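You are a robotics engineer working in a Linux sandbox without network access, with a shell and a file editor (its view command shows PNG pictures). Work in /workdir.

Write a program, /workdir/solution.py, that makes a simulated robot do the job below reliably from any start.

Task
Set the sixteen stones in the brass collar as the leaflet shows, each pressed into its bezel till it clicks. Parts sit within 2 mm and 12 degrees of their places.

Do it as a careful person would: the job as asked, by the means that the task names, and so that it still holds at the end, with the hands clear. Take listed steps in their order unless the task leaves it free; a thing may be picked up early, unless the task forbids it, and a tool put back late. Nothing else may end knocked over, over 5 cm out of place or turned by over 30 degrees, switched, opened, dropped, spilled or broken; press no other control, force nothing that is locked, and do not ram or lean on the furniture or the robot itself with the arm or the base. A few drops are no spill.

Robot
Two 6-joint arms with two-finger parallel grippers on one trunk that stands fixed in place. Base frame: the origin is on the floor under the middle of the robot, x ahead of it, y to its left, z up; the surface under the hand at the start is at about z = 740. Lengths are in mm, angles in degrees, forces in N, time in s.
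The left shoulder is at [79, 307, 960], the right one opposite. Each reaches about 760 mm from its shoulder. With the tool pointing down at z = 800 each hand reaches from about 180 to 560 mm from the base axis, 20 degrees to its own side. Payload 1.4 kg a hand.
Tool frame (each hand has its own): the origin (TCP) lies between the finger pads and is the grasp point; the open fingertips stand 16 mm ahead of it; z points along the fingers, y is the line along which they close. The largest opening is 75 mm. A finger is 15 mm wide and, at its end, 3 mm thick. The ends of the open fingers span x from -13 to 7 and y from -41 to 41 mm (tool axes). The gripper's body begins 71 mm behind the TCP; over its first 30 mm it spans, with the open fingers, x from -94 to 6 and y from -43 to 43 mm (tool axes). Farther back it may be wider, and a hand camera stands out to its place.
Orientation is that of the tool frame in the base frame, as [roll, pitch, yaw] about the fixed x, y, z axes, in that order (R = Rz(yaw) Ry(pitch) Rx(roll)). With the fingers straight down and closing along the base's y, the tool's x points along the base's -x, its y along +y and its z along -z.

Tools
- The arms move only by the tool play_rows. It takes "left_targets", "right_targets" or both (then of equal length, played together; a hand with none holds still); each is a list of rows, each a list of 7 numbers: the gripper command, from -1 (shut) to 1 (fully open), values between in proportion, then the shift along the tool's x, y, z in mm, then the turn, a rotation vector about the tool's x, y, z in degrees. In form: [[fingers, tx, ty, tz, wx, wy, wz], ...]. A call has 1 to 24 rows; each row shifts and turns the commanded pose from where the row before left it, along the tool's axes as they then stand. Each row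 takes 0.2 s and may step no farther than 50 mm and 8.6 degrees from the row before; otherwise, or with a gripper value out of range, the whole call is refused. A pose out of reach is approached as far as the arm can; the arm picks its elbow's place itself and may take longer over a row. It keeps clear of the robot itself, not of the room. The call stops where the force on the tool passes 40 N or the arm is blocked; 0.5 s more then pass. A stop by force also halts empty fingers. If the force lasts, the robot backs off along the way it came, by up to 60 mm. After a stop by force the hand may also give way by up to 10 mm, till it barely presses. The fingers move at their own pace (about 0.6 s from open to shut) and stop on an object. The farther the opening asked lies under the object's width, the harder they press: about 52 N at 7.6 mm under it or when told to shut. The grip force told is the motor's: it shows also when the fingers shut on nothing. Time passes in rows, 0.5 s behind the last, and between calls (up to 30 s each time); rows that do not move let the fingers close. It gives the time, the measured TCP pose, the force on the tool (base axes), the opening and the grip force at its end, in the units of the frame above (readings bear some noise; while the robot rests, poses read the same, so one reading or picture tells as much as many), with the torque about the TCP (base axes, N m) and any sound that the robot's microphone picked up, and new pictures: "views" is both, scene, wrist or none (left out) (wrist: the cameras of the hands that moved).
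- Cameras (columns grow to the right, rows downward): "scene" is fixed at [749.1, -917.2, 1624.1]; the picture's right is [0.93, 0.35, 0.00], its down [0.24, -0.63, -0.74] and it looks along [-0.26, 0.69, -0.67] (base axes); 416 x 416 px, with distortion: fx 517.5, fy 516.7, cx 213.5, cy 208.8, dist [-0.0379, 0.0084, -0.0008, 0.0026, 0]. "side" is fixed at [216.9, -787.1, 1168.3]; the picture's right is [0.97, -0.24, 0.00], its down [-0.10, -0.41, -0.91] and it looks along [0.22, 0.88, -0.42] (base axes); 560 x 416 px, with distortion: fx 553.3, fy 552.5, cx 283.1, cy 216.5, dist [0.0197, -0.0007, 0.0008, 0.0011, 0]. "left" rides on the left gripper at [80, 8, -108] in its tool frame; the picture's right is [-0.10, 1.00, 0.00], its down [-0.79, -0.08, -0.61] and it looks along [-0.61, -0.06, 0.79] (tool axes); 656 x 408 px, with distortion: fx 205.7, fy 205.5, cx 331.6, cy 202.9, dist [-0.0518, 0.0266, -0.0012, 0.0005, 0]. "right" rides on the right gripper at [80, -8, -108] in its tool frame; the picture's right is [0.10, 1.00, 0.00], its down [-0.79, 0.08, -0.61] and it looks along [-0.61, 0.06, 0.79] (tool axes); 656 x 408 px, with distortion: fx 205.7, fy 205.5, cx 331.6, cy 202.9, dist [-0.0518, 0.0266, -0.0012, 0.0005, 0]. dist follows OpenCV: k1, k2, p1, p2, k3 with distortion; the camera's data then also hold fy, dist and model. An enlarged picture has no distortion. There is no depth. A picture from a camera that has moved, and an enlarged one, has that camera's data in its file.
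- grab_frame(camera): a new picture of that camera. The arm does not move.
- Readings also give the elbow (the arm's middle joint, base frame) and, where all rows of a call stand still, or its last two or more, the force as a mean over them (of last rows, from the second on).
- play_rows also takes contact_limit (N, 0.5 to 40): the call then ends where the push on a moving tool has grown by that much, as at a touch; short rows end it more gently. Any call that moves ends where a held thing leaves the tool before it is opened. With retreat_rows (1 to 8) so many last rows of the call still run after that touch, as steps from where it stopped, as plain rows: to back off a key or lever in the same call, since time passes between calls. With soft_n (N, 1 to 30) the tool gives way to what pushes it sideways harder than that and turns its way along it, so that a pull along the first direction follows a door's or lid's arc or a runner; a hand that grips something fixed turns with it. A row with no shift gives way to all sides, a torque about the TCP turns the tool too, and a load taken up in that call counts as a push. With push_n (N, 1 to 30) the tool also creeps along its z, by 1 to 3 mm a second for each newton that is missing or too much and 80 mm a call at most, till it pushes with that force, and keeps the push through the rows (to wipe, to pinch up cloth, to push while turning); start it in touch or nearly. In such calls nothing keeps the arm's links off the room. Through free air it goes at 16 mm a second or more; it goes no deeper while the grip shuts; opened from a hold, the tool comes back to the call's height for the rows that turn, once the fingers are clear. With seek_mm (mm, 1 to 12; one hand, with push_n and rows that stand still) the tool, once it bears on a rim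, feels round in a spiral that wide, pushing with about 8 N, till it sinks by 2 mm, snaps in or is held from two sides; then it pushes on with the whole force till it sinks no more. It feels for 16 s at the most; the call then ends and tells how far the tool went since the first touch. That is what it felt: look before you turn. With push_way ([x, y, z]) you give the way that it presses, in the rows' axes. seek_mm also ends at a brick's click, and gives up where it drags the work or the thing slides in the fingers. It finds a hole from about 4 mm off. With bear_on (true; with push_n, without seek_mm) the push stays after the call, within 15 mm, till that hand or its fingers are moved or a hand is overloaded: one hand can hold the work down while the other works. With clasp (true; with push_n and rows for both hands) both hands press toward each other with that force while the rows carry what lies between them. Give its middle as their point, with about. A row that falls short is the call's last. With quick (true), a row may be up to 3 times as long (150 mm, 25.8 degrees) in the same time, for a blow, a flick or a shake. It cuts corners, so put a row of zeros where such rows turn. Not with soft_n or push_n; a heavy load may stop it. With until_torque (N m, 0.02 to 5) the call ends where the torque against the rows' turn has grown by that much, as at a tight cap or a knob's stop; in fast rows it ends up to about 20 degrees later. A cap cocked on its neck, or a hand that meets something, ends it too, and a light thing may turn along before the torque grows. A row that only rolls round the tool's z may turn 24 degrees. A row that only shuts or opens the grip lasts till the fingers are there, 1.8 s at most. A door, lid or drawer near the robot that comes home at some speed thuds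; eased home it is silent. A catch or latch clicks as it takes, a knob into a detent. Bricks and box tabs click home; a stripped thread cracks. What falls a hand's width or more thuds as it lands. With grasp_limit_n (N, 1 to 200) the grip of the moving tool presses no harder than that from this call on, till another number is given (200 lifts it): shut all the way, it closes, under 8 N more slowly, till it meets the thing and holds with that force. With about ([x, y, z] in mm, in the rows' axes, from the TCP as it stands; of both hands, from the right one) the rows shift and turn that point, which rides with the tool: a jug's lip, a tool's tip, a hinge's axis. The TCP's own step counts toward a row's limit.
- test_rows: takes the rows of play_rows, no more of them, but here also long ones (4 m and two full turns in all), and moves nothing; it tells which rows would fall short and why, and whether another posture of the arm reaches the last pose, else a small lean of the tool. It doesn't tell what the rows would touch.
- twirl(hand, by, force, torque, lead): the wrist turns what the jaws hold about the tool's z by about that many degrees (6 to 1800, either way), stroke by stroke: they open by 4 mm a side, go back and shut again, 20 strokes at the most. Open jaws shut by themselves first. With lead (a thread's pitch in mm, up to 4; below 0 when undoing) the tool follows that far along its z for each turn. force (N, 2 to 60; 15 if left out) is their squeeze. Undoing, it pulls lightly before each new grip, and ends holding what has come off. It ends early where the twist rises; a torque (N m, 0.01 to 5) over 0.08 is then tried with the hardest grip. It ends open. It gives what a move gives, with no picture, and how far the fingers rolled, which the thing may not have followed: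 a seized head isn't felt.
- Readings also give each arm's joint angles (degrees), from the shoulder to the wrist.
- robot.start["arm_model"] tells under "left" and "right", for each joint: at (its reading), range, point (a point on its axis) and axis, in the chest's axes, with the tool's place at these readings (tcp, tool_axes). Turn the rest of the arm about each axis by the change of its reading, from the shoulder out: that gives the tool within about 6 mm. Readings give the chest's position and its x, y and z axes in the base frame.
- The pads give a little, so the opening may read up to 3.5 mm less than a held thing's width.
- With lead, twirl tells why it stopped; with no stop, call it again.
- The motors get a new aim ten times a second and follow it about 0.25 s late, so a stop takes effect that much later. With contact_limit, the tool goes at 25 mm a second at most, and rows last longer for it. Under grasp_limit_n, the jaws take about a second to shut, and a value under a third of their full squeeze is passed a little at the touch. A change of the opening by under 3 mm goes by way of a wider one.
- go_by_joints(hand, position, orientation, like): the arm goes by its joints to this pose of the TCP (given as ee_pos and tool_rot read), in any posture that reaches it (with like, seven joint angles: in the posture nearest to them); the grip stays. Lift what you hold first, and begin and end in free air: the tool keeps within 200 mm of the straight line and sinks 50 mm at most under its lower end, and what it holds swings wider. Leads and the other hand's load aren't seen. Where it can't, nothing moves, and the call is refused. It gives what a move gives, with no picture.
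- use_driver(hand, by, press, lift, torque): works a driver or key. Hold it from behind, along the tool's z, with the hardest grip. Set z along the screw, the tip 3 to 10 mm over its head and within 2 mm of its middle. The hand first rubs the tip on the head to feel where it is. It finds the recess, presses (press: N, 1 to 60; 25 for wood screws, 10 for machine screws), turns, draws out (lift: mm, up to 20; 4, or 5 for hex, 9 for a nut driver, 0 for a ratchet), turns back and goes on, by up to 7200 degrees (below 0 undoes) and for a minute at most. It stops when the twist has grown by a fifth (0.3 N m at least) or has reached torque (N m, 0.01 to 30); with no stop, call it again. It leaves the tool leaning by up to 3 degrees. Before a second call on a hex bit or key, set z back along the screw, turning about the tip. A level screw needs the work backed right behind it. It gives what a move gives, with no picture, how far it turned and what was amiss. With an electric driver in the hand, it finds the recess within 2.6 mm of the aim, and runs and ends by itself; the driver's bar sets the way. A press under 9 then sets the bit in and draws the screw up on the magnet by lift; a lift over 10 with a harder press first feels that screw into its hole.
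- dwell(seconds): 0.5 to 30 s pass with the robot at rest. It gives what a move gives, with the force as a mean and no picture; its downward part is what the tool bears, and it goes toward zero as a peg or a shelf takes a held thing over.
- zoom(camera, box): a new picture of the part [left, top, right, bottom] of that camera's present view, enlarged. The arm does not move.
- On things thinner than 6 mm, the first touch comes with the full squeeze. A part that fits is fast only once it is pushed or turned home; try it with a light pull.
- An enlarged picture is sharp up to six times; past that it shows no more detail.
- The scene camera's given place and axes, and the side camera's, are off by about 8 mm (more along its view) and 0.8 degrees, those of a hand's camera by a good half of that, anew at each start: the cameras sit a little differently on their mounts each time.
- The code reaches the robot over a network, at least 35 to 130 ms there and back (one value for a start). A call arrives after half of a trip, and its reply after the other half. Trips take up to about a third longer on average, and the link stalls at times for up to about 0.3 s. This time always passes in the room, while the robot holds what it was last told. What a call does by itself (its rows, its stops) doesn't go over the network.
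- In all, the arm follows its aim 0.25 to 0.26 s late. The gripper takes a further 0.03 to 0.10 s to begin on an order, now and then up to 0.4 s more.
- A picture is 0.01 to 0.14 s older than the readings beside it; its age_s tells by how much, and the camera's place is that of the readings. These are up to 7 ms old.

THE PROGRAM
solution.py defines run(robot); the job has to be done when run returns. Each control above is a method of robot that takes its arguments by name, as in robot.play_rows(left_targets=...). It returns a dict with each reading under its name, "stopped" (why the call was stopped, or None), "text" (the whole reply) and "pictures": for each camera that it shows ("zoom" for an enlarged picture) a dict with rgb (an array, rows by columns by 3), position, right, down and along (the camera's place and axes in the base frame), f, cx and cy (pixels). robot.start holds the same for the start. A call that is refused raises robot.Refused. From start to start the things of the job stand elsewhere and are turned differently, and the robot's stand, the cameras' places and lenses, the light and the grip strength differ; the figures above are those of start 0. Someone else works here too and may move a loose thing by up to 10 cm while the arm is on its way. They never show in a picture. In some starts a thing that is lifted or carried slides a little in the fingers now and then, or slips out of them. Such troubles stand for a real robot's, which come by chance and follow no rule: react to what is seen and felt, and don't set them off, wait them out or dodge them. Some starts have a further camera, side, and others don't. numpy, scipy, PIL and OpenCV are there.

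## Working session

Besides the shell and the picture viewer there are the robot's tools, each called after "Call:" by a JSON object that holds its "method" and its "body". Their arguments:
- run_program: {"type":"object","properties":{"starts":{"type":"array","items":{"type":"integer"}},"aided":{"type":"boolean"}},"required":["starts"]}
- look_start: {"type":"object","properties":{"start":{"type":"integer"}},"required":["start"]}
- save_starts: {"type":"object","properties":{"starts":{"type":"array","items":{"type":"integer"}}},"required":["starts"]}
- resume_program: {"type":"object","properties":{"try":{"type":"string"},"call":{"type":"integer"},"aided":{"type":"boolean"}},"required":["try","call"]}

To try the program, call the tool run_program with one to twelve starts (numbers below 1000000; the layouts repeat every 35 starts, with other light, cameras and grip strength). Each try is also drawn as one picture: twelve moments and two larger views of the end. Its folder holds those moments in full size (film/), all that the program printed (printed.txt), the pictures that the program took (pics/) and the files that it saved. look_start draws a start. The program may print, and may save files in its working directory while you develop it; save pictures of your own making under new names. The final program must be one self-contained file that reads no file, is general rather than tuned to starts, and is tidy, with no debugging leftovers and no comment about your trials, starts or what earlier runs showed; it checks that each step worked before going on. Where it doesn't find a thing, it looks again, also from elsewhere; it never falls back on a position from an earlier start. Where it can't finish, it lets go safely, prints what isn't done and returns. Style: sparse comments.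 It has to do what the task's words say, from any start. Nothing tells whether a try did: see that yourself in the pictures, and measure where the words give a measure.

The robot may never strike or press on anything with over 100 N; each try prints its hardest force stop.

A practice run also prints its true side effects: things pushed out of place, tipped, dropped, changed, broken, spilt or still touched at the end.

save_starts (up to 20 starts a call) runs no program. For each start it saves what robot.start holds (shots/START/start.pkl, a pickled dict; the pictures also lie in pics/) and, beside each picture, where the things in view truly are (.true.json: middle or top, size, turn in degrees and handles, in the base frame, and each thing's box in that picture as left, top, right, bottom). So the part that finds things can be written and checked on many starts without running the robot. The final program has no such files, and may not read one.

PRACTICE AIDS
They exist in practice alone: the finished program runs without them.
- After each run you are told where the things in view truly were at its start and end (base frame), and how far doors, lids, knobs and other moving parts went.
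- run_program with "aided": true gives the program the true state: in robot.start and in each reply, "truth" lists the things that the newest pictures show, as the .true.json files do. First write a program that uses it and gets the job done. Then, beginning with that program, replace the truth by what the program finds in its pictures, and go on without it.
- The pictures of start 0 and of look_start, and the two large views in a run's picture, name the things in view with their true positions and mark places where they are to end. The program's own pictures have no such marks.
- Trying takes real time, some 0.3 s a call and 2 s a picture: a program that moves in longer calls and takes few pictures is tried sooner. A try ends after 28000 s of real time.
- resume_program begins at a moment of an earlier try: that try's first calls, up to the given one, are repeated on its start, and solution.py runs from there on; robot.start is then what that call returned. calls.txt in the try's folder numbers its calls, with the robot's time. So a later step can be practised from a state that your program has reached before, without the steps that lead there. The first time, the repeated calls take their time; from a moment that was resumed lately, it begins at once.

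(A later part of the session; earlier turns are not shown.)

```bash
cd /workdir && ls -la . src data && cat dev.py && cat src/a_model.py
```

```text
.:
total 72
drwxr-xr-x 10 agent agent 4096 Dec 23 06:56 .
drwxr-xr-x 22 root  root  4096 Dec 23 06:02 ..
drwxr-xr-x  2 agent agent 4096 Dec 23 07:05 __pycache__
drwxr-xr-x  2 agent agent 4096 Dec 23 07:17 data
-rw-r--r--  1 agent agent  384 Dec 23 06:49 dev.py
-rw-r--r--  1 agent agent 4868 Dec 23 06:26 devlib.py
-rw-r--r--  1 agent agent 4919 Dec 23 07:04 exp.py
drwxr-xr-x  2 agent agent 4096 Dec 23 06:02 pics
drwxr-xr-x 21 agent agent 4096 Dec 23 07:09 runs
-rw-r--r--  1 agent agent  483 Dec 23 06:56 sh.py
drwxr-xr-x 37 agent agent 4096 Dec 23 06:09 shots
-rw-r--r--  1 agent agent 3177 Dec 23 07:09 solution.py
drwxr-xr-x  2 agent agent 4096 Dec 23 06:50 src
drwxr-xr-x  3 agent agent 4096 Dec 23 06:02 start0
drwxr-xr-x  2 agent agent 4096 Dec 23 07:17 tmp
-rw-r--r--  1 agent agent 1017 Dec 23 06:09 tools_sheet.py

data:
total 261896
drwxr-xr-x  2 agent agent     4096 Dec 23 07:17 .
drwxr-xr-x 10 agent agent     4096 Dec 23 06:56 ..
-rw-r--r--  1 agent agent  1618650 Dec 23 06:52 arms0.pkl
-rw-r--r--  1 agent agent 51915620 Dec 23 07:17 ba.pkl
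-rw-r--r--  1 agent agent      664 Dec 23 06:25 collars.pkl
-rw-r--r--  1 agent agent 13682193 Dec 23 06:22 colviews.pkl
-rw-r--r--  1 agent agent 48806063 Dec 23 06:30 kin0.pkl
-rw-r--r--  1 agent agent 48806197 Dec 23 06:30 kin24.pkl
-rw-r--r--  1 agent agent 48806192 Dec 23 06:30 kin5.pkl
-rw-r--r--  1 agent agent 40754265 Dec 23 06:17 look24.pkl
-rw-r--r--  1 agent agent  5407951 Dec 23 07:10 low.pkl
-rw-r--r--  1 agent agent     2966 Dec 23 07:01 stiff.pkl
-rw-r--r--  1 agent agent  8350724 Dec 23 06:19 top8.pkl

src:
total 44
drwxr-xr-x  2 agent agent 4096 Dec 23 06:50 .
drwxr-xr-x 10 agent agent 4096 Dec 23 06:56 ..
-rw-r--r--  1 agent agent 7505 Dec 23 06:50 a_model.py
-rw-r--r--  1 agent agent 8867 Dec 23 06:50 b_vision.py
-rw-r--r--  1 agent agent 9003 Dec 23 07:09 c_arm.py
-rw-r--r--  1 agent agent 2873 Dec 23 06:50 d_setup.py
import sys,glob,os,pickle,time
import numpy as np
np.set_printoptions(suppress=True,precision=2,linewidth=220)
_log=[None]
def log(*a):
    if os.getcwd()=='/workdir': print(*a);return
    if _log[0] is None or _log[0].closed: _log[0]=open('log.txt','a')
    print(*a,file=_log[0],flush=True)
for _f in sorted(glob.glob('/workdir/src/*.py')): exec(compile(open(_f).read(),_f,'exec'))
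"""Sets the sixteen stones in the brass collar.

Places are given in the collar's frame: the origin is the middle of its ring on the
board, x leads away from the robot, z is up. A hand's frame has the tool's axes and its
origin between the fingertips, at their corner on the camera's side.
"""
import itertools

import cv2
import numpy as np
from scipy.optimize import least_squares
from scipy.spatial.transform import Rotation


# ---------------------------------------------------------------- geometry

def rot(vector):
    return Rotation.from_rotvec(np.array(vector, float), degrees=True).as_matrix()


def rot_about(axis, degrees):
    return rot(np.multiply.outer(degrees, np.eye(3)[axis]))


def rotvec(rotation):
    return Rotation.from_matrix(rotation).as_rotvec(degrees=True)


def frame(rotation=np.eye(3), position=(0, 0, 0)):
    rotation, position = np.asarray(rotation), np.asarray(position)
    pose = np.zeros(np.broadcast_shapes(rotation.shape[:-2], position.shape[:-1]) + (4, 4))
    pose[..., :3, :3], pose[..., :3, 3], pose[..., 3, 3] = rotation, position, 1
    return pose


def raised(pose, height):
    return frame(position=(0, 0, height)) @ pose


def nudged(pose, step, pivot):
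    """The pose shifted by step[:3] and turned by step[3:6] about a point."""
    turn = rot(step[3:6])
    return frame(turn, pivot + step[:3] - turn @ pivot) @ pose


def apply(pose, points):
    return points @ np.swapaxes(pose[..., :3, :3], -1, -2) + pose[..., None, :3, 3]


def circle(count):
    angles = np.arange(count) * 2 * np.pi / count
    return np.c_[np.cos(angles), np.sin(angles)]


def grid(*axes):
    return np.array(list(itertools.product(*axes)), float)


def unit(vectors):
    return vectors / np.linalg.norm(vectors, axis=-1, keepdims=True)


def pointing(heading, tilt):
    """Fingers down, camera looking along the heading, tips led forward by the tilt."""
    return rot_about(2, heading) @ rot_about(1, 180 - np.asarray(tilt))


inv = np.linalg.inv
norm = np.linalg.norm


# ---------------------------------------------------------------- the kit

TABLE = -12.0
BOARD = np.array([[-165.0, -290.0], [95.0, 290.0]])
AREA = np.array([[-400.0, -450.0], [150.0, 450.0]])
HALF_HEIGHT = 6.0
FLOOR, RIM = 1.5, 5.0
SYMMETRY = {'small': 0, 'large': 0, 'oval': 180, 'square': 90, 'teardrop': 360}
NORMALS = circle(48)


def outline(shape, margin=0.0):
    if shape == 'oval':
        points = NORMALS * [121, 49] / norm(NORMALS * [11, 7], axis=1, keepdims=True)
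    elif shape == 'square':
        points = np.sign(NORMALS @ [[1, 1e-3], [-1e-3, 1]]) * 5.5 + NORMALS * 2
    elif shape == 'teardrop':
        belly, point = NORMALS * 9.5 - [4, 0], NORMALS * 1.4 + [12.1, 0]
        points = np.where(((belly - point) * NORMALS).sum(1, keepdims=True) > 0, belly, point)
    else:
        points = NORMALS * (10 if shape == 'large' else 7.5)
    return points + NORMALS * margin


def stacked(*rings):
    return np.vstack([np.c_[ring, np.full(len(ring), z)] for ring, z in rings])


def stone_body(shape):
    wall = outline(shape)
    return stacked((outline(shape, -1), 0), (wall, 1), (wall, 8.3), (wall * .86, 10.2),
                   (wall * .58, 11.3), (wall * .24, 12)) - [0, 0, HALF_HEIGHT]


BODY = {shape: stone_body(shape) for shape in SYMMETRY}


def on_arc(radius, degrees):
    return radius * np.array([-np.cos(np.radians(degrees)), np.sin(np.radians(degrees))])


class Bezel:
    def __init__(self, shape, colour, radius, degrees):
        self.shape, self.colour, self.place = shape, colour, on_arc(radius, degrees)
        self.name = f'{shape} {colour} stone at {degrees} degrees'
        self.seat = frame(position=[*self.place, FLOOR + HALF_HEIGHT])
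        self.cup = stacked(*[(outline(shape, margin) + self.place, z)
                             for margin, z in ((3.2, .4), (2.8, 1.2), (1.3, RIM))])


LEAFLET = (
    (('teardrop', 'teal', 116, [0]), ('large', 'red', 78, [0])),
    (('oval', 'blue', 112, [18, -18]), ('small', 'white', 78, [26, -26])),
    (('large', 'teal', 112, [36, -36]), ('square', 'blue', 78, [52, -52])),
    (('small', 'teal', 112, [72, -72]), ('oval', 'orange', 112, [54, -54]),
     ('small', 'red', 78, [78, -78])),
)
STEPS = [[Bezel(shape, colour, radius, angle) for shape, colour, radius, angles in step for angle in angles]
         for step in LEAFLET]
BEZELS = sum(STEPS, [])
CUPS = [bezel.cup for bezel in BEZELS]
COLLAR_MIDDLE = np.array([-70.0, 0.0, 0.0])


def collar_links():
    def strip(start, end, width):
        side = unit(end - start)[::-1] * [-width / 2, width / 2]
        corners = np.array([start + side, end + side, end - side, start - side])
        return stacked((corners, 0), (corners, 1.2))

    links = [strip(on_arc(r, a), on_arc(r, a + 6), 6.4)
             for r, span in ((78, 78), (112, 72)) for a in range(-span, span, 6)]
    links += [strip(on_arc(60, a), on_arc(78, a), 4.4) for a in range(-78, 79, 26)]
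    links += [strip(on_arc(78, a), on_arc(112, a), 4.4) for a in (-72, -54, 0, 54, 72)]
    return links + [stacked((NORMALS * 62, 0), (NORMALS * 62, 4), (NORMALS * 57, 10))]


LINKS = collar_links()


# ---------------------------------------------------------------- the robot's build

TIP = np.array([7.0, 0.0, 16.0])
WRIST = np.array([44.0, 0.0, 166.0])
SHOULDER, UPPER_ARM, FOREARM, WRIST_LINK, ELBOW_SET = 20.0, 264.0, 252.2, 74.1, 13.75
# depth behind the tip, width and thickness of a finger
FINGER = np.array([[0, 12, 3], [16, 27, 7.5], [40, 50, 26], [87, 101, 26]])


def forward(angles):
    """Tool pose in the frame of the arm's foot."""
    base, shoulder, elbow, wrist, yaw, roll = np.moveaxis(angles, -1, 0)
    pitch = 180 - shoulder - elbow - wrist
    slopes = np.radians(np.stack([shoulder, shoulder + elbow - ELBOW_SET, 180 - pitch], -1))
    lengths = [UPPER_ARM, FOREARM, WRIST_LINK]
    centre = np.stack([SHOULDER + np.sin(slopes) @ lengths, 0 * base, np.cos(slopes) @ lengths], -1)
    rotation = rot_about(1, -pitch) @ rot_about(0, yaw) @ rot_about(1, 180) @ rot_about(2, roll)
    return frame(rot_about(2, base)) @ frame(rotation, centre + rotation @ WRIST)


def inverse(tool):
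    """Joint angles for tool poses, and the reach that is left."""
    centre = tool[..., :3, 3] - tool[..., :3, :3] @ WRIST
    base = np.degrees(np.arctan2(centre[..., 1], centre[..., 0]))
    axes = rot_about(2, -base) @ tool[..., :3, :3]
    pitch = np.arctan2(axes[..., 0, 2], -axes[..., 2, 2])
    yaw = np.arcsin(np.clip(axes[..., 1, 2], -1, 1))
    roll = np.arctan2(axes[..., 1, 0], axes[..., 1, 1])
    out = norm(centre[..., :2], axis=-1) - SHOULDER - WRIST_LINK * np.sin(pitch)
    up = centre[..., 2] + WRIST_LINK * np.cos(pitch)
    span = np.hypot(out, up)
    bend = np.arccos(np.clip((span ** 2 - UPPER_ARM ** 2 - FOREARM ** 2) / (2 * UPPER_ARM * FOREARM), -1, 1))
    shoulder = np.arctan2(out, up) - np.arctan2(FOREARM * np.sin(bend), UPPER_ARM + FOREARM * np.cos(bend))
    angles = np.degrees(np.stack([np.radians(base), shoulder, bend, np.pi - pitch - shoulder - bend, yaw, roll], -1))
    return angles + [0, 0, ELBOW_SET, -ELBOW_SET, 0, 0], UPPER_ARM + FOREARM - span


def finger_pieces(gap):
    return [np.array([[-x, sign * (gap / 2 + y), -depth]
                      for depth, width, thickness in FINGER[i:i + 2] for x in (0, width) for y in (0, thickness)])
            for sign in (1, -1) for i in range(len(FINGER) - 1)]


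GRIPPER_BODY = grid((-101, -50, 0), (-45, 0, 45), (-87, -120))
CAMERA_BOX = grid((62, 98), (-24, 24), (-112, -146))
```

```bash
cd /workdir && cat src/b_vision.py
```

```text
# ---------------------------------------------------------------- pictures

def camera_pose(picture):
    axes = np.column_stack([picture['right'], picture['down'], picture['along']])
    return frame(Rotation.from_matrix(axes).as_matrix(), picture['position'])


class View:
    """An undistorted picture with its camera's pose and the solids that hide parts of it."""

    def __init__(self, picture, pose, screens=()):
        self.rgb, self.f, self.pose = picture['rgb'], picture['f'], pose
        self.centre = np.array([picture['cx'], picture['cy']])
        self.hidden = self.cover(screens)

    def project(self, points, pose=None):
        pose = self.pose if pose is None else pose
        local = (points - pose[:3, 3]) @ pose[:3, :3]
        return local[..., :2] / np.maximum(local[..., 2:], 5) * self.f + self.centre

    def rays(self, pixels):
        flat = (np.asarray(pixels, float) - self.centre) / self.f
        return unit(np.concatenate([flat, np.ones_like(flat[..., :1])], -1) @ self.pose[:3, :3].T)

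    def on_level(self, pixels, z):
        rays = self.rays(pixels)
        return self.pose[:3, 3] + rays * (z - self.pose[2, 3]) / np.minimum(rays[..., 2:], -1e-3)

    def scale(self, point):
        return self.f / ((point - self.pose[:3, 3]) @ self.pose[:3, 2])

    def cover(self, solids):
        mask = np.zeros(self.rgb.shape[:2], np.uint8)
        for solid in solids:
            hull = cv2.convexHull(self.project(solid).astype(np.float32))
            cv2.fillConvexPoly(mask, np.round(hull * 8).astype(np.int32), 1, shift=3)
        return mask


def sample(image, pixels, outside=0):
    pixels = pixels.astype(np.float32)
    return cv2.remap(image, pixels[..., 0], pixels[..., 1], cv2.INTER_LINEAR, borderValue=(outside,) * 3)


def blurred(image, sigma):
    return cv2.GaussianBlur(image.astype(np.float32), (0, 0), sigma)


def peaks(slopes, offsets):
    """Where each row of slopes is highest, between its samples, and how high."""
    rows = np.arange(len(slopes))
    best = slopes[:, 1:-1].argmax(1) + 1
    before, top, after = (slopes[rows, best + step] for step in (-1, 0, 1))
    between = np.clip((before - after) / np.minimum(2 * (before - 2 * top + after), -1e-6), -1, 1)
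    return offsets[best] + between * (offsets[1] - offsets[0]), top


def brassiness(rgb):
    smooth = blurred(rgb, .8)
    return (smooth[..., 0] - smooth[..., 2]) / (smooth[..., 0] + smooth[..., 2] + 30)


def find_collar(view, guess, spread, turns):
    """Best match of the collar's plan round a guessed pose: the score and the pose."""
    pitch, half = 1.5, 150
    axis = np.arange(-half - spread, half + spread, pitch)
    ground = np.stack([*np.meshgrid(axis, axis), np.full((len(axis),) * 2, 2.0)], -1)
    pixels = view.project(apply(guess, ground))
    plan = np.clip(sample(brassiness(view.rgb), pixels), 0, .25)
    best = (-1, guess)
    for turn in turns:
        pattern = np.zeros((int(2 * half / pitch),) * 2, np.float32)
        for solid in CUPS + LINKS:
            corners = ((solid @ rot_about(2, turn).T)[:, :2] + half) / pitch
            cv2.fillConvexPoly(pattern, np.round(cv2.convexHull(corners.astype(np.float32)) * 8).astype(np.int32), 1, shift=3)
        _, score, _, corner = cv2.minMaxLoc(cv2.matchTemplate(plan, blurred(pattern, 1), cv2.TM_CCOEFF_NORMED))
        if score > best[0]:
            best = score, guess @ frame(rot_about(2, turn), [*(np.array(corner) * pitch - spread), 0])
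    return best


def align_to_collar(view, slack, stones=()):
    """Corrects the view's pose by the bezels' edges; returns their middle, or None if they don't fit."""
    brass = brassiness(view.rgb)
    blocked = cv2.dilate(view.hidden | view.cover(stones), np.ones((7, 7), np.uint8)).astype(np.float32)
    start = view.pose
    if slack > 1:
        pad = int(slack * view.scale(COLLAR_MIDDLE)) + 2
        shape = view.cover(CUPS + LINKS)
        pattern = blurred(shape, 2) - blurred(shape, 10)
        seen = np.clip(brass, 0, .25)
        seen = cv2.copyMakeBorder((seen - blurred(seen, 10)) * (1 - blocked), *[pad] * 4, cv2.BORDER_CONSTANT)
        u, v = np.array(cv2.minMaxLoc(cv2.matchTemplate(seen, pattern, cv2.TM_CCORR))[3]) - pad
        middle = (np.array(view.rgb.shape[1::-1]) / 2)
        now, then = view.rays([middle + [u, v], middle])
        view.pose = nudged(view.pose, np.r_[0, 0, 0, np.degrees(np.cross(now, then))], view.pose[:3, 3])
    for reach in (10, 7, 5, 3, 3) if slack > 10 else (6, 3, 3):
        points, pixels, normals = [], [], []
        for cup in CUPS:
            flat = view.project(cup).astype(np.float32)
            rim = cv2.convexHull(flat, returnPoints=False)[:, 0]
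            along = np.roll(flat[rim], -1, 0) - np.roll(flat[rim], 1, 0) + 1e-6
            points.append(cup[rim]), pixels.append(flat[rim]), normals.append(unit(along[:, ::-1] * [1, -1]))
        points, pixels, normals = map(np.vstack, (points, pixels, normals))
        offsets = np.arange(-reach, reach + .1, .5)
        lines = pixels[:, None] + normals[:, None] * offsets[:, None]
        across = sample(brass, lines)
        found, strength = peaks(across[:, :-2] - across[:, 2:], offsets[1:-1])
        metal = sample(view.cover(CUPS + LINKS).astype(np.float32), lines[:, offsets > 2])
        good = (strength > .03) & (metal.max(1) < .5) & (sample(blocked, lines, 1).max(1) == 0)
        if good.sum() < 40:
            break
        points, normals, edges = points[good], normals[good], (pixels + normals * found[:, None])[good]
        middle = points.mean(0)

        def misfit(step):
            gaps = ((view.project(points, nudged(view.pose, step, middle)) - edges) * normals).sum(1)
            return np.r_[gaps, step * [.1, .1, .1, .5, .5, .5]]

        fit = least_squares(misfit, np.zeros(6), loss='cauchy', f_scale=reach / 6, max_nfev=12)
        view.pose = nudged(view.pose, fit.x, middle)
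    else:
        view.quality = good.sum(), np.median(np.abs(fit.fun))  #D
        if np.median(np.abs(fit.fun)) < .6:
            return middle
    view.pose = start
    return None


def find_tips(view, gap):
    """The point between the open fingertips, for a view posed in the hand's frame."""
    red = blurred(view.rgb[..., 0], .7)
    dark = (red < (np.median(red[:len(red) // 4]) + np.percentile(red, 3)) / 2).astype(np.uint8)
    _, labels, stats, _ = cv2.connectedComponentsWithStats(dark)
    if len(stats) < 3:
        return None
    eye, ends = view.pose[:3, 3], []
    for label in np.argsort(-stats[1:, cv2.CC_STAT_AREA])[:2] + 1:
        rays = view.rays(np.argwhere(labels == label)[:, ::-1])
        face = eye - rays * eye[0] / rays[:, :1]
        top = np.sort(face[:, 2])[-4:].mean()
        ends.append([0, face[face[:, 2] > top - 2, 1].mean(), top])
    tip = eye + (np.mean(ends, 0) - eye) * (gap + 3) / abs(ends[0][1] - ends[1][1])
    return tip if abs(ends[0][2] - ends[1][2]) < 2.5 and norm(tip) < 20 else None


def silhouette_edges(view, points, reach):
    """Edges near the outline of a convex solid: pixels, outward normals and strengths."""
    hull = cv2.convexHull(view.project(points).astype(np.float32))[:, 0]
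    sides = np.roll(hull, -1, 0) - hull
    ends = np.r_[0, np.cumsum(norm(sides, axis=1))]
    steps = np.linspace(0, ends[-1], 72, endpoint=False)
    index = np.searchsorted(ends, steps, 'right') - 1
    along = unit(sides[index] + 1e-9)
    pixels, normals = hull[index] + along * (steps - ends[index])[:, None], along[:, ::-1] * [1, -1]
    offsets = np.arange(-reach, reach + .1, .5)
    lines = pixels[:, None] + normals[:, None] * offsets[:, None]
    across = sample(np.log(blurred(view.rgb, .7) + 25), lines)
    found, strength = peaks(norm(across[:, :-2] - across[:, 2:], axis=2), offsets[1:-1])
    free = sample(view.hidden.astype(np.float32), lines, 1).max(1) == 0
    return (pixels + normals * found[:, None])[free], normals[free], strength[free]


def track_stone(view, shape, pose, freedom, reaches=(2.5, 1.5, .8, .5)):
    """Fits a stone's pose to one view. freedom's rows are the steps that it may well have made."""
    body, scale = BODY[shape], view.scale(pose[:3, 3])
    amounts = np.zeros(len(freedom))

    def moved(amounts):
        return nudged(pose, amounts @ freedom, pose[:3, 3])

    for reach in reaches:
        edges, normals, _ = silhouette_edges(view, apply(moved(amounts), body), max(reach * scale, 2.5))
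        if len(edges) < 15:
            return pose, np.inf

        def misfit(amounts):
            extent = (view.project(apply(moved(amounts), body)) @ normals.T).max(0)
            return np.r_[(extent - (edges * normals).sum(1) - EDGE_BIAS) / scale, amounts * .25]

        fit = least_squares(misfit, amounts, loss='cauchy', f_scale=reach / 3, max_nfev=10)
        amounts = fit.x
    return moved(amounts), np.median(np.abs(fit.fun[:len(edges)]))


EDGE_BIAS = 0.5
```

```bash
cd /workdir && cat src/c_arm.py src/d_setup.py
```

```text
# ---------------------------------------------------------------- an arm

SHUT = 0.0
# joint offsets, shift and turn of the collar, shift and turn of the camera on its mount
ERROR_SIZES = np.array([1, 1, 1, 3, 3, 3, 30, 30, 3, 3, 4, 4, 4, .5, .5, .5])
SHAKE = np.array([.35, 1, -1, 1, 1, 1])


class Arm:
    def __init__(self, robot, side, collar):
        self.robot, self.side, self.reply = robot, side, robot.start
        self.sign = 1 if side == 'left' else -1
        self.foot = frame(position=np.array(robot.start['chest position']) + [60, 300 * self.sign, 0])
        self.aim = self.reading()
        self.gap = self.reply[side + '_finger_gap']
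        self.lens = robot.start['pictures'][side]
        self.given_mount = inv(self.foot @ self.aim) @ camera_pose(self.lens)
        self.collar, self.sightings = collar, []
        self.tip_seen = apply(inv(self.given_mount), TIP)[0]
        self.adopt(np.zeros(len(ERROR_SIZES)))

    # -- what the readings mean

    def model(self, errors):
        world = inv(self.collar @ frame(rot_about(2, errors[9]), errors[6:9])) @ self.foot
        mount = frame(position=errors[10:13]) @ self.given_mount @ frame(rot(errors[13:16]))
        return errors[:6], world, mount

    def adopt(self, errors):
        self.errors = errors
        self.offsets, self.world, self.mount = self.model(errors)
        self.tip = frame(position=apply(self.mount, self.tip_seen)[0])
        self.eye = inv(self.tip) @ self.mount

    def learn(self, view, middle):
        """Refits the joint and camera errors, given a view whose pose the collar has shown."""
        self.sightings.append((view.angles, view.pose, middle))
        angles, poses, middles = map(np.array, zip(*self.sightings))
        weights = 200 / np.maximum(norm(poses[:, :3, 3] - middles, axis=1, keepdims=True), 200)

        def misfit(errors):
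            offsets, world, mount = self.model(errors)
            wrong = world @ forward(angles + offsets) @ mount @ inv(poses)
            shifts = apply(wrong, middles[:, None])[:, 0] - middles
            return np.r_[(np.c_[shifts, 3 * rotvec(wrong[:, :3, :3])] * weights).ravel() / .7, errors / ERROR_SIZES]

        fit = least_squares(misfit, self.errors, loss='soft_l1', x_scale=ERROR_SIZES, max_nfev=20)
        self.adopt(fit.x)
        self.residual = fit.fun[:-len(ERROR_SIZES)].reshape(-1, 6) * .7 / weights / [1, 1, 1, 3, 3, 3]  #D

    def reading(self):
        angles = self.reply[self.side + '_tool_rot']
        rotation = Rotation.from_euler('xyz', angles, degrees=True).as_matrix()
        return inv(self.foot) @ frame(rotation, self.reply[self.side + '_ee_pos'])

    def hand_at(self, angles):
        return self.world @ forward(angles + self.offsets) @ self.tip

    def hand(self):
        return self.hand_at(inverse(self.reading())[0])

    def joints(self, hand):
        return inverse(inv(self.world) @ hand @ inv(self.tip))[0] - self.offsets

    def ease(self, hand):
        """How far poses lie within the arm's limits, in degrees; below 0 they are out of reach."""
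        angles, spare = inverse(inv(self.world) @ hand @ inv(self.tip))
        base, shoulder, elbow, wrist, yaw, roll = np.moveaxis(angles - self.offsets, -1, 0)
        limits = [elbow - 34, 160 - elbow, 84 - abs(wrist), 80 - abs(yaw), 113 - abs(roll), 75 - abs(base)]
        return np.where(spare > 0, np.min(limits, 0), -99)

    def opening(self):
        return self.reply[self.side + '_finger_gap']

    # -- moving

    def play(self, path, rest=0, **options):
        """Runs through a list of joint angles; tells whether all of it was done."""
        grip, rows = float(np.clip(self.gap / 37.5 - 1, -1, 1)), []
        for angles in path:
            goal = forward(angles)
            shift, turn = goal[:3, 3] - self.aim[:3, 3], rotvec(self.aim[:3, :3].T @ goal[:3, :3])
            count = int(max(norm(shift) / 49.5, norm(turn) / 8.5)) + 1
            for _ in range(count):
                step = shift @ self.aim[:3, :3] / count
                rows.append([grip, *step.tolist(), *(turn / count).tolist()])
                self.aim = self.aim @ frame(rot(turn / count), step)
        rows += [[grip] + [0.0] * 6] * rest
        for first in range(0, len(rows), 24):
            self.reply = self.robot.play_rows(**{self.side + '_targets': rows[first:first + 24]}, **options)
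            if self.reply['stopped'] or 'out of reach' in self.reply['text']:
                log('  stop', self.side, self.reply['stopped'], [x for x in self.reply['text'].split('\n') if 'reach' in x])  #D
                self.aim = self.reading()
                return False
        return True

    def route(self, hands, pace=1.0):
        """Joint angles, row by row, for a smooth way from the present aim through the poses."""
        corners = [inverse(self.aim)[0]] + [self.joints(hand) for hand in hands]
        parts, dense = np.linspace(0, 1, 41)[1:], [corners[:1]]
        for start, end in zip(corners, corners[1:]):
            poses = self.hand_at(start + np.outer(parts, end - start))
            first, last = self.hand_at(np.array([start, end]))[:, :3, 3]
            line = first + np.outer(parts, last - first)
            if norm(last - first) < 80 and np.abs(end - start).max() < 25:
                poses[:, :3, 3] = line
            poses[:, 2, 3] = np.maximum(poses[:, 2, 3], line[:, 2])
            dense.append(self.joints(poses))
        dense = np.vstack(dense)
        tools = forward(dense)
        steps = inv(tools[:-1]) @ tools[1:]
        cost = np.maximum(norm(steps[:, :3, 3], axis=1) / 45, norm(rotvec(steps[:, :3, :3]), axis=1) / 8)
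        done = np.r_[0, np.cumsum(cost + 1e-9)]
        count = int(done[-1] * np.pi / 2 / pace + 2.5)
        marks = done[-1] * (1 - np.cos(np.pi * np.arange(1, count + 1) / count)) / 2
        return np.column_stack([np.interp(marks, done, joint) for joint in dense.T])

    def move(self, *hands, pace=1.0, rest=1, settle=0.0):
        """With settle, a fading shake of that many degrees frees the joints from their friction."""
        path = list(self.route(hands, pace))
        if settle:
            count = 6 + int(10 * settle)
            path += [path[-1] + SHAKE * settle * (1 - i / count) * (-1) ** i for i in range(count + 1)]
        done = self.play(path, 0 if settle else rest)
        if settle or norm(self.reading()[:3, 3] - self.aim[:3, 3]) > 9:
            self.aim = self.reading()
        return done

    def travel(self, goal, level=45.0, **options):
        """Up, across and down, with the fingertips at least that high on the way."""
        here = self.hand_at(inverse(self.aim)[0])
        ways = [raised(pose, level - pose[2, 3]) for pose in (here, goal) if pose[2, 3] < level - 1]
        return self.move(*ways, goal, **options)

    def set_gap(self, gap, rest=2, **options):
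        self.gap = gap
        return self.play([], rest, **options)

    def downward(self):
        return (-self.hand()[2, :3]).tolist()

    # -- seeing

    def look(self, target, width):
        """A picture about that many millimetres wide round a point."""
        local = apply(inv(self.hand() @ self.eye), np.asarray(target, float))[0]
        picture = enlarge(self.robot, self.side, self.lens, local, width)
        angles = inverse(inv(self.foot) @ camera_pose(picture) @ inv(self.given_mount))[0]
        hand = self.hand_at(angles)
        view = View(picture, hand @ self.eye,
                    [apply(hand, piece) for piece in finger_pieces(self.opening()) + [GRIPPER_BODY]])
        view.angles = angles
        return view

    def viewpoints(self, target, distances):
        """Hand poses in reach that show a point clear of the fingers."""
        bearing = np.degrees(np.arctan2(*(target - self.world[:3, 3])[1::-1]))
        options = grid(np.arange(-100, 101, 20) + bearing, range(-30, 46, 15), (-.6, 0, .6), (.15, .4), distances)
        heading, tilt, aside, ahead, distance = options.T
        rotations = pointing(heading, tilt)
        spot = self.eye[:3, 3] + unit(np.c_[-ahead, aside, np.ones_like(ahead)]) * distance[:, None]
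        hands = frame(rotations, target - np.einsum('nij,nj->ni', rotations, spot))
        points = apply(hands, np.vstack(finger_pieces(75) + [GRIPPER_BODY, CAMERA_BOX]))
        clear = (points[..., 2].min(1) > 44) & (points[..., 0].max(1) < 70)
        own = (hands[:, 0, 3] - self.world[0, 3] > 170) & (self.sign * (hands[:, 1, 3] - self.world[1, 3]) > -420)
        return hands[clear & own & (self.ease(hands) > 3)]


def enlarge(robot, camera, lens, local, width):
    """Zooms in on a point that is given in the camera's frame."""
    size = np.array(lens['rgb'].shape[1::-1])
    box = size * np.clip(width * lens['f'] / local[2] / size[0], 1 / 6, 1)
    centre = local[:2] / local[2] * lens['f'] + [lens['cx'], lens['cy']]
    corner = np.clip(centre - box / 2, 0, size - box)
    return robot.zoom(camera=camera, box=[int(v) for v in (*corner, *(corner + box))])['pictures']['zoom']


# ---------------------------------------------------------------- getting one's bearings

class Trouble(Exception):
    pass


def beside(arm, ahead, outward, height, heading=0.0, tilt=0.0):
    """A hand pose given from the arm's foot, mirrored for the right arm."""
    pose = frame(pointing(heading * arm.sign, tilt), [ahead, outward * arm.sign, 0])
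    pose = arm.world @ pose
    pose[2, 3] = height
    return pose


def park(arm):
    arm.travel(beside(arm, 190, 170, 120, 40), 70)


def calibrate_tips(arm):
    arm.gap = 60
    for outward in (150, 230, 70, -20):
        arm.travel(beside(arm, 200, outward, 110, 30, -10), rest=2)
        local = apply(inv(arm.eye), np.array([-4.0, 0, -4]))[0]
        tip = find_tips(View(enlarge(arm.robot, arm.side, arm.lens, local, 105), arm.eye), arm.opening())
        log('tips', arm.side, tip)  #D
        if tip is not None:
            arm.tip_seen = apply(inv(arm.eye), tip)[0]
            return arm.adopt(arm.errors)
    raise Trouble(f'the {arm.side} fingertips are not to be made out')


def sight_collar(arm, slack, stones=()):
    view = arm.look(COLLAR_MIDDLE, 300)
    before = view.pose  #D
    middle = align_to_collar(view, slack, stones)
    if middle is not None:
        arm.learn(view, middle)
        log(' sight', view.angles, view.quality, apply(view.pose @ inv(before), middle)[0] - middle)  #D
    else:  #D
        log(' sight failed', view.angles, getattr(view, 'quality', None))  #D
    return middle is not None


def calibrate_arm(arm):
    for outward, heading in ((-170, -15), (-280, 0), (-40, -30)):
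        arm.travel(beside(arm, 300, outward, 230, heading, 35), rest=2)
        score, pose = find_collar(arm.look(COLLAR_MIDDLE, 750), np.eye(4), 200, range(-24, 25, 4))
        log('collar', score, (arm.collar @ pose)[:3, 3], rotvec(pose[:3, :3]))  #D
        if score > .4:
            arm.collar = arm.collar @ pose
            arm.adopt(arm.errors)
            if sight_collar(arm, 25):
                break
    else:
        raise Trouble('the collar is not to be found')
    hands = arm.viewpoints(COLLAR_MIDDLE, (210, 260, 320, 380))
    postures = arm.joints(hands) * [2, 2, 2, 1.5, 2, 1]
    chosen = [0]
    for _ in range(11):
        chosen.append(norm(postures[:, None] - postures[chosen[1:] or chosen], axis=2).min(1).argmax())
    chosen = chosen[1:]
    while chosen:
        now = inverse(arm.aim)[0]
        nearest = min(chosen, key=lambda i: np.abs(arm.joints(hands[i]) - now).max())
        chosen.remove(nearest)
        arm.travel(hands[nearest], 70, rest=2)
        sight_collar(arm, 30 if len(arm.sightings) < 5 else 12)
    log('errors', arm.errors, 'rms', np.sqrt((arm.residual ** 2).mean(0)), 'tip', arm.tip[:3, 3] - TIP, 't', arm.reply['time'])  #D
    if len(arm.sightings) < 6:
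        raise Trouble(f'the {arm.side} hand sees too little of the collar')
```

```bash
cd /workdir && cat exp.py solution.py sh.py tools_sheet.py
```

```text
from dev import *
def load(robot,path):
    arms=[]
    for d in pickle.load(open(path,'rb')):
        a=Arm.__new__(Arm);a.__dict__.update(d);a.robot=robot;a.reply=robot.start;arms.append(a)
    return arms
def sounds(a): return [x for x in a.reply['text'].split('\n') if not x.startswith(('left_','right_','time','chest'))]
def F(a): return a.reply[a.side+'_contact_force']
def show(view,solids,name):
    im=np.ascontiguousarray(view.rgb[...,::-1])
    for X in solids: cv2.polylines(im,[np.round(cv2.convexHull(view.project(X).astype(np.float32))*8).astype(np.int32)],True,(255,0,255),1,cv2.LINE_AA,3)
    cv2.imwrite(name+'.png',im)
FLAT=np.array([[3,0,0,0,0,0],[0,3,0,0,0,0],[0,0,0,0,0,8.]])
def grasp_pose(pose,heading,tilt,back,height):
    return frame(pointing(heading,tilt),pose[:3,3]+rot_about(2,heading)@[-back,0,height-6])
def servo(a,goal,tol=.7,n=3,amp=.8):
    for i in range(n):
        a.move(goal,settle=amp);e=a.hand()[:3,3]-goal[:3,3];log('  servo',e)
        if norm(e)<tol: break
def pick(a,shape,pose,heading,tilt,back,height,tag):
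    a.gap=(22 if shape in('large','teardrop') else 16)+16
    a.travel(raised(grasp_pose(pose,heading,tilt,back,height),18),settle=.8)
    v=a.look(pose[:3,3],100);p,e=track_stone(v,shape,pose,FLAT,(4,3,1.5,.8,.5));log('hover',p[:3,3]-pose[:3,3],rotvec(p[:3,:3]@pose[:3,:3].T),e);pose=p
    servo(a,grasp_pose(pose,heading,tilt,back,height),1.0,2)
    v=a.look(pose[:3,3],80);p,e=track_stone(v,shape,pose,FLAT);log('down',p[:3,3]-pose[:3,3],rotvec(p[:3,:3]@pose[:3,:3].T),e);pose=p
    show(v,[apply(p,BODY[shape])],tag+'_down')
    a.set_gap(0,4);log('gap',a.opening(),a.reply[a.side+'_gripper_force'])
    v=a.look(pose[:3,3],80);p,e=track_stone(v,shape,pose,FLAT);log('shut',p[:3,3]-pose[:3,3],rotvec(p[:3,:3]@pose[:3,:3].T),e);pose=p
    held=inv(a.hand())@pose;log('held',held[:3,3])
    a.move(raised(a.hand(),35))
    return inhand(a,shape,held,tag+'_lift')
def hand_freedom(hand,s=1):
    x,y,z=hand[:3,:3].T;O=np.zeros(3)
    return np.array([np.r_[x*s,O],np.r_[y*.5,O],np.r_[z*s,O],np.r_[O,y*4*s],np.r_[O,0,0,2]])
def inhand(a,shape,held,tag,v=None):
    pose=a.hand()@held
    if v is None: v=a.look(pose[:3,3],80)
    hand=v.pose@inv(a.eye);pose=hand@held
    ray=unit(pose[:3,3]-v.pose[:3,3]);up=np.cross(ray,hand[:3,1]);O=np.zeros(3)
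    fr=np.array([np.r_[up*2,O],np.r_[hand[:3,1],O],np.r_[O,hand[:3,1]*4],np.r_[O,0,0,2]])
    p,e=track_stone(v,shape,pose,fr);log(tag,p[:3,3]-pose[:3,3],rotvec(p[:3,:3]@pose[:3,:3].T),round(e,3),'gap',a.opening())
    show(v,[apply(p,BODY[shape])],tag)
    return inv(hand)@p
def sight(a,bez,held,tag,filled):
    v=a.look(bez.seat[:3,3],190);hand=v.pose@inv(a.eye);before=v.pose
    m=align_to_collar(v,4,[apply(hand@held,BODY[bez.shape])]+[apply(b.seat,BODY[b.shape]) for b in filled])
    fix=v.pose@inv(before);log(tag,'pnp',getattr(v,'quality',None),apply(fix,bez.seat[:3,3])[0]-bez.seat[:3,3],rotvec(fix[:3,:3]))
    held=inhand(a,bez.shape,held,tag,v);st=fix@hand@held
    log(tag,'stone',st[:3,3]-bez.seat[:3,3],'tilt',rotvec(st[:3,:3]@rot_about(2,-np.degrees(np.arctan2(st[1,0],st[0,0])))),'yaw',np.degrees(np.arctan2(st[1,0],st[0,0])).round(1))
    show(v,CUPS+[apply(st,BODY[bez.shape])],tag)
    return held,fix,st
def jac(q):
    T=forward(q);J=[]
    for e in np.eye(6):
        U=forward(q+e*.01);J.append(np.r_[(U[:3,3]-T[:3,3])/1000,np.radians(rotvec(U[:3,:3]@T[:3,:3].T))]/np.radians(.01))
    return np.array(J).T
def torque(a):
    q=inverse(a.reading())[0];return jac(q).T@np.r_[F(a),a.reply[a.side+'_moment']]
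def state(a): return inverse(a.aim)[0]-inverse(a.reading())[0],torque(a)
def cmd(a): return a.hand_at(inverse(a.aim)[0])
def pick2(a,shape,pose,heading,tilt,back,tag):
    a.gap=(20 if shape in('large','teardrop') else 15)+16
    a.travel(raised(grasp_pose(pose,heading,tilt,back,0),7),settle=.8)
    v=a.look(pose[:3,3],100);p,e=track_stone(v,shape,pose,FLAT,(4,3,1.5,.8,.5));log('hover',p[:3,3]-pose[:3,3],e);pose=p
    g=grasp_pose(pose,heading,tilt,back,0);q=a.joints(g);S=np.eye(6)[1]
    a.play([q+S*s for s in(-.5,-.2,.1,.4,.6)]);log('touch',a.hand()[:3,3]-g[:3,3],F(a))
    a.play([q+S*s for s in(.8,1.0)]);log('touch',a.hand()[:3,3]-g[:3,3],F(a))
    a.set_gap(0,4);log('gap',a.opening(),a.hand()[:3,3]-g[:3,3])
    v=a.look(pose[:3,3],80);hand=v.pose@inv(a.eye);pose=raised(pose,hand[2,3]+6-pose[2,3])
    p,e=track_stone(v,shape,pose,FLAT,(4,2.5,1.5,.8,.5));held=inv(hand)@p;log('held',p[:3,3]-hand[:3,3],held[:3,3],e);show(v,[apply(p,BODY[shape])],tag+'_shut')
    a.move(raised(g,30))
    return inhand(a,shape,held,tag+'_lift')
def align(a,fix,held,goal,n=14):
    o=[]
    for i in range(n):
        e=goal[:3,3]-(fix@a.hand()@held)[:3,3];o.append(e)
        if norm(e[:2])<.4 and abs(e[2])<2: break
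        step=np.r_[e[:2]*.8,np.sign(e[2])*max(abs(e[2])-1,0)*.6]
        a.play([a.joints(frame(position=step)@cmd(a))])
    log('align',i,np.round(np.array(o).T,1))
import sys; sys.path.insert(0,'/workdir')
from exp import *
def pnp(a,target,w=260):
    v=a.look(target,w);b=v.pose;m=align_to_collar(v,5);fix=v.pose@inv(b);return v,fix
def run(robot):
    L,R=load(robot,'/workdir/data/arms0.pkl');a=L;O=np.array([586.4,5,752]);rng=np.random.default_rng(0);V=[]
    st=frame(position=np.array([445,162,758])-O);mid=np.array([-110,105,0.])
    for head,tilt,h in((-25,-10,70),(-100,-10,60),(30,-10,60)):
        a.gap=75;g=frame(pointing(head,tilt),mid+[-25,0,h]);log(a.ease(g));a.travel(g,rest=3);v,fix=pnp(a,mid,300);V.append(v)
        p,e=track_stone(v,'small',st,FLAT,(4,2.5,1.5,.8));show(v,CUPS+[apply(p,BODY['small'])],f'top{head}');log('top',v.quality,p[:3,3],e,unit(p[:3,3]-v.pose[:3,3]))
    st=p
    for head,tilt in((-45,15),(-45,38)):
        a.gap=31;g=grasp_pose(st,head,tilt,2,0);a.travel(raised(g,7),settle=.8);q=a.joints(g);S=np.array([0,1,.62,.5,0,0])
        a.play([q+S*s for s in(-.3,-.1,.1,.3,.5,.7)]);v,fix=pnp(a,st[:3,3]+[30,-40,0],220);V.append(v)
        p,e=track_stone(v,'small',st,FLAT,(4,2.5,1.5,.8));show(v,CUPS+[apply(p,BODY['small'])],f'low{tilt}');log('low',v.quality,p[:3,3],e,unit(p[:3,3]-v.pose[:3,3]),'hand',(fix@a.hand())[:3,3],'model',a.hand()[:3,3],F(a))
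        a.move(raised(g,30))
    pickle.dump(V,open('/workdir/data/low.pkl','wb'))
    a.gap=0;g=frame(pointing(-32,28),[-80,150,0]);a.travel(raised(g,7),settle=.8);q=a.joints(g);J=jac(q);log('J',J[[0,1,2],:4])
    for S in([1,.62,0],[1,.62,.5],[1,.62,1],[1,.62,2]):
        S=np.r_[0,S,0,0]
        for s in(.6,4):
            a.play([q+S*s*k for k in(.25,.5,.75,1)]);log(S,s,state(a)[0],F(a),a.reply['left_moment'],a.hand()[:3,3]-g[:3,3])
        a.play([q+S*s for s in(2,1,0)]);a.move(raised(g,7),settle=.8)
    base=frame(pointing(-25,28),[-70,20,30]);a.travel(base,settle=.8)
    for name in('cart.5','wrist','dither','pulse','slow'):
        res=[];dips=[]
        for k in range(8):
            goal=base[:3,3]+np.r_[rng.normal(size=2)*1.5,0];t0=a.reply['time'];z=[]
            for i in range(13):
                e=goal-a.hand()[:3,3];z.append(e[2])
                if norm(e[:2])<.5 and abs(e[2])<2 or i==12: break
                dz=np.sign(e[2])*max(abs(e[2])-1,0)*.6;q=inverse(a.aim)[0];J=(rot_about(2,0)@a.world[:3,:3]@jac(q)[:3])*np.radians(1000)
                if name=='cart.5': a.play([a.joints(frame(position=np.r_[e[:2]*.5,dz])@cmd(a))])
                if name=='wrist':
                    d=np.zeros(6);d[[1,3,4]]=np.linalg.solve(J[:,[1,3,4]],np.r_[e[:2]*.7,dz]);a.play([q+d])
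                if name=='dither':
                    q=a.joints(frame(position=e*.7)@cmd(a));a.play([q+SHAKE*.5*(1-j/6)*(-1)**j for j in range(7)])
                if name=='pulse':
                    qr=inverse(a.reading())[0];d=np.zeros(6);d[[3,4]]=np.linalg.solve(J[:2,[3,4]],e[:2]);d[1]=-dz/9
                    a.play([qr+d+np.sign(d)*[0,.3,0,.1,.1,0]*(abs(d)>.05)])
                if name=='slow':
                    q1=a.joints(frame(position=np.r_[e[:2]*.7,dz])@cmd(a));a.play([q+(q1-q)*t for t in(.2,.4,.6,.8,1)])
            res.append(i);dips.append(max(z))
        log(name,res,np.round(dips,1))
        a.move(base,settle=.8)
import sys,cv2,glob,os
from tools_sheet import sheet
d=sys.argv[1];cols=int(sys.argv[2]);sc=float(sys.argv[3])
if d=='last': d=sorted(glob.glob('runs/*'))[-1]
ims=[]
for n in sys.argv[4:]:
    for f in sorted(glob.glob(f'{d}/{n}.png')+glob.glob(f'{d}/{n}.jpg')):
        im=cv2.resize(cv2.imread(f),None,fx=sc,fy=sc,interpolation=cv2.INTER_AREA);cv2.putText(im,os.path.basename(f)[:-4],(3,14),0,.5,(0,255,0),1);ims.append(im)
cv2.imwrite('tmp/a.png',sheet(ims,cols));print(len(ims))
import pickle,sys,cv2,numpy as np
def sheet(ims,cols,w=None):
    H=max(i.shape[0] for i in ims);W=max(i.shape[1] for i in ims)
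    rows=(len(ims)+cols-1)//cols
    o=np.zeros((rows*H,cols*W,3),np.uint8)
    for k,i in enumerate(ims):
        o[k//cols*H:k//cols*H+i.shape[0],k%cols*W:k%cols*W+i.shape[1]]=i
    return o
if __name__=='__main__':
    for g in range(3):
        ims=[]
        for n in range(g*12,min(35,g*12+12)):
            s=pickle.load(open(f'shots/{n}/start.pkl','rb'))
            im=s['pictures']['scene']['rgb'][...,::-1].copy()
            cv2.putText(im,str(n),(5,25),0,0.9,(0,0,255),2)
            ims.append(im)
        cv2.imwrite(f'tmp/scene{g}.png',sheet(ims,4))
    for n in range(35):
        s=pickle.load(open(f'shots/{n}/start.pkl','rb'))
        print(n,[(c,p['rgb'].shape[:2],round(p['f']),np.round(p['position']).tolist()) for c,p in s['pictures'].items() if c in('scene','side')],[(c,p['rgb'].shape[:2],round(p['f'])) for c,p in s['pictures'].items() if c in('left','right')])
```

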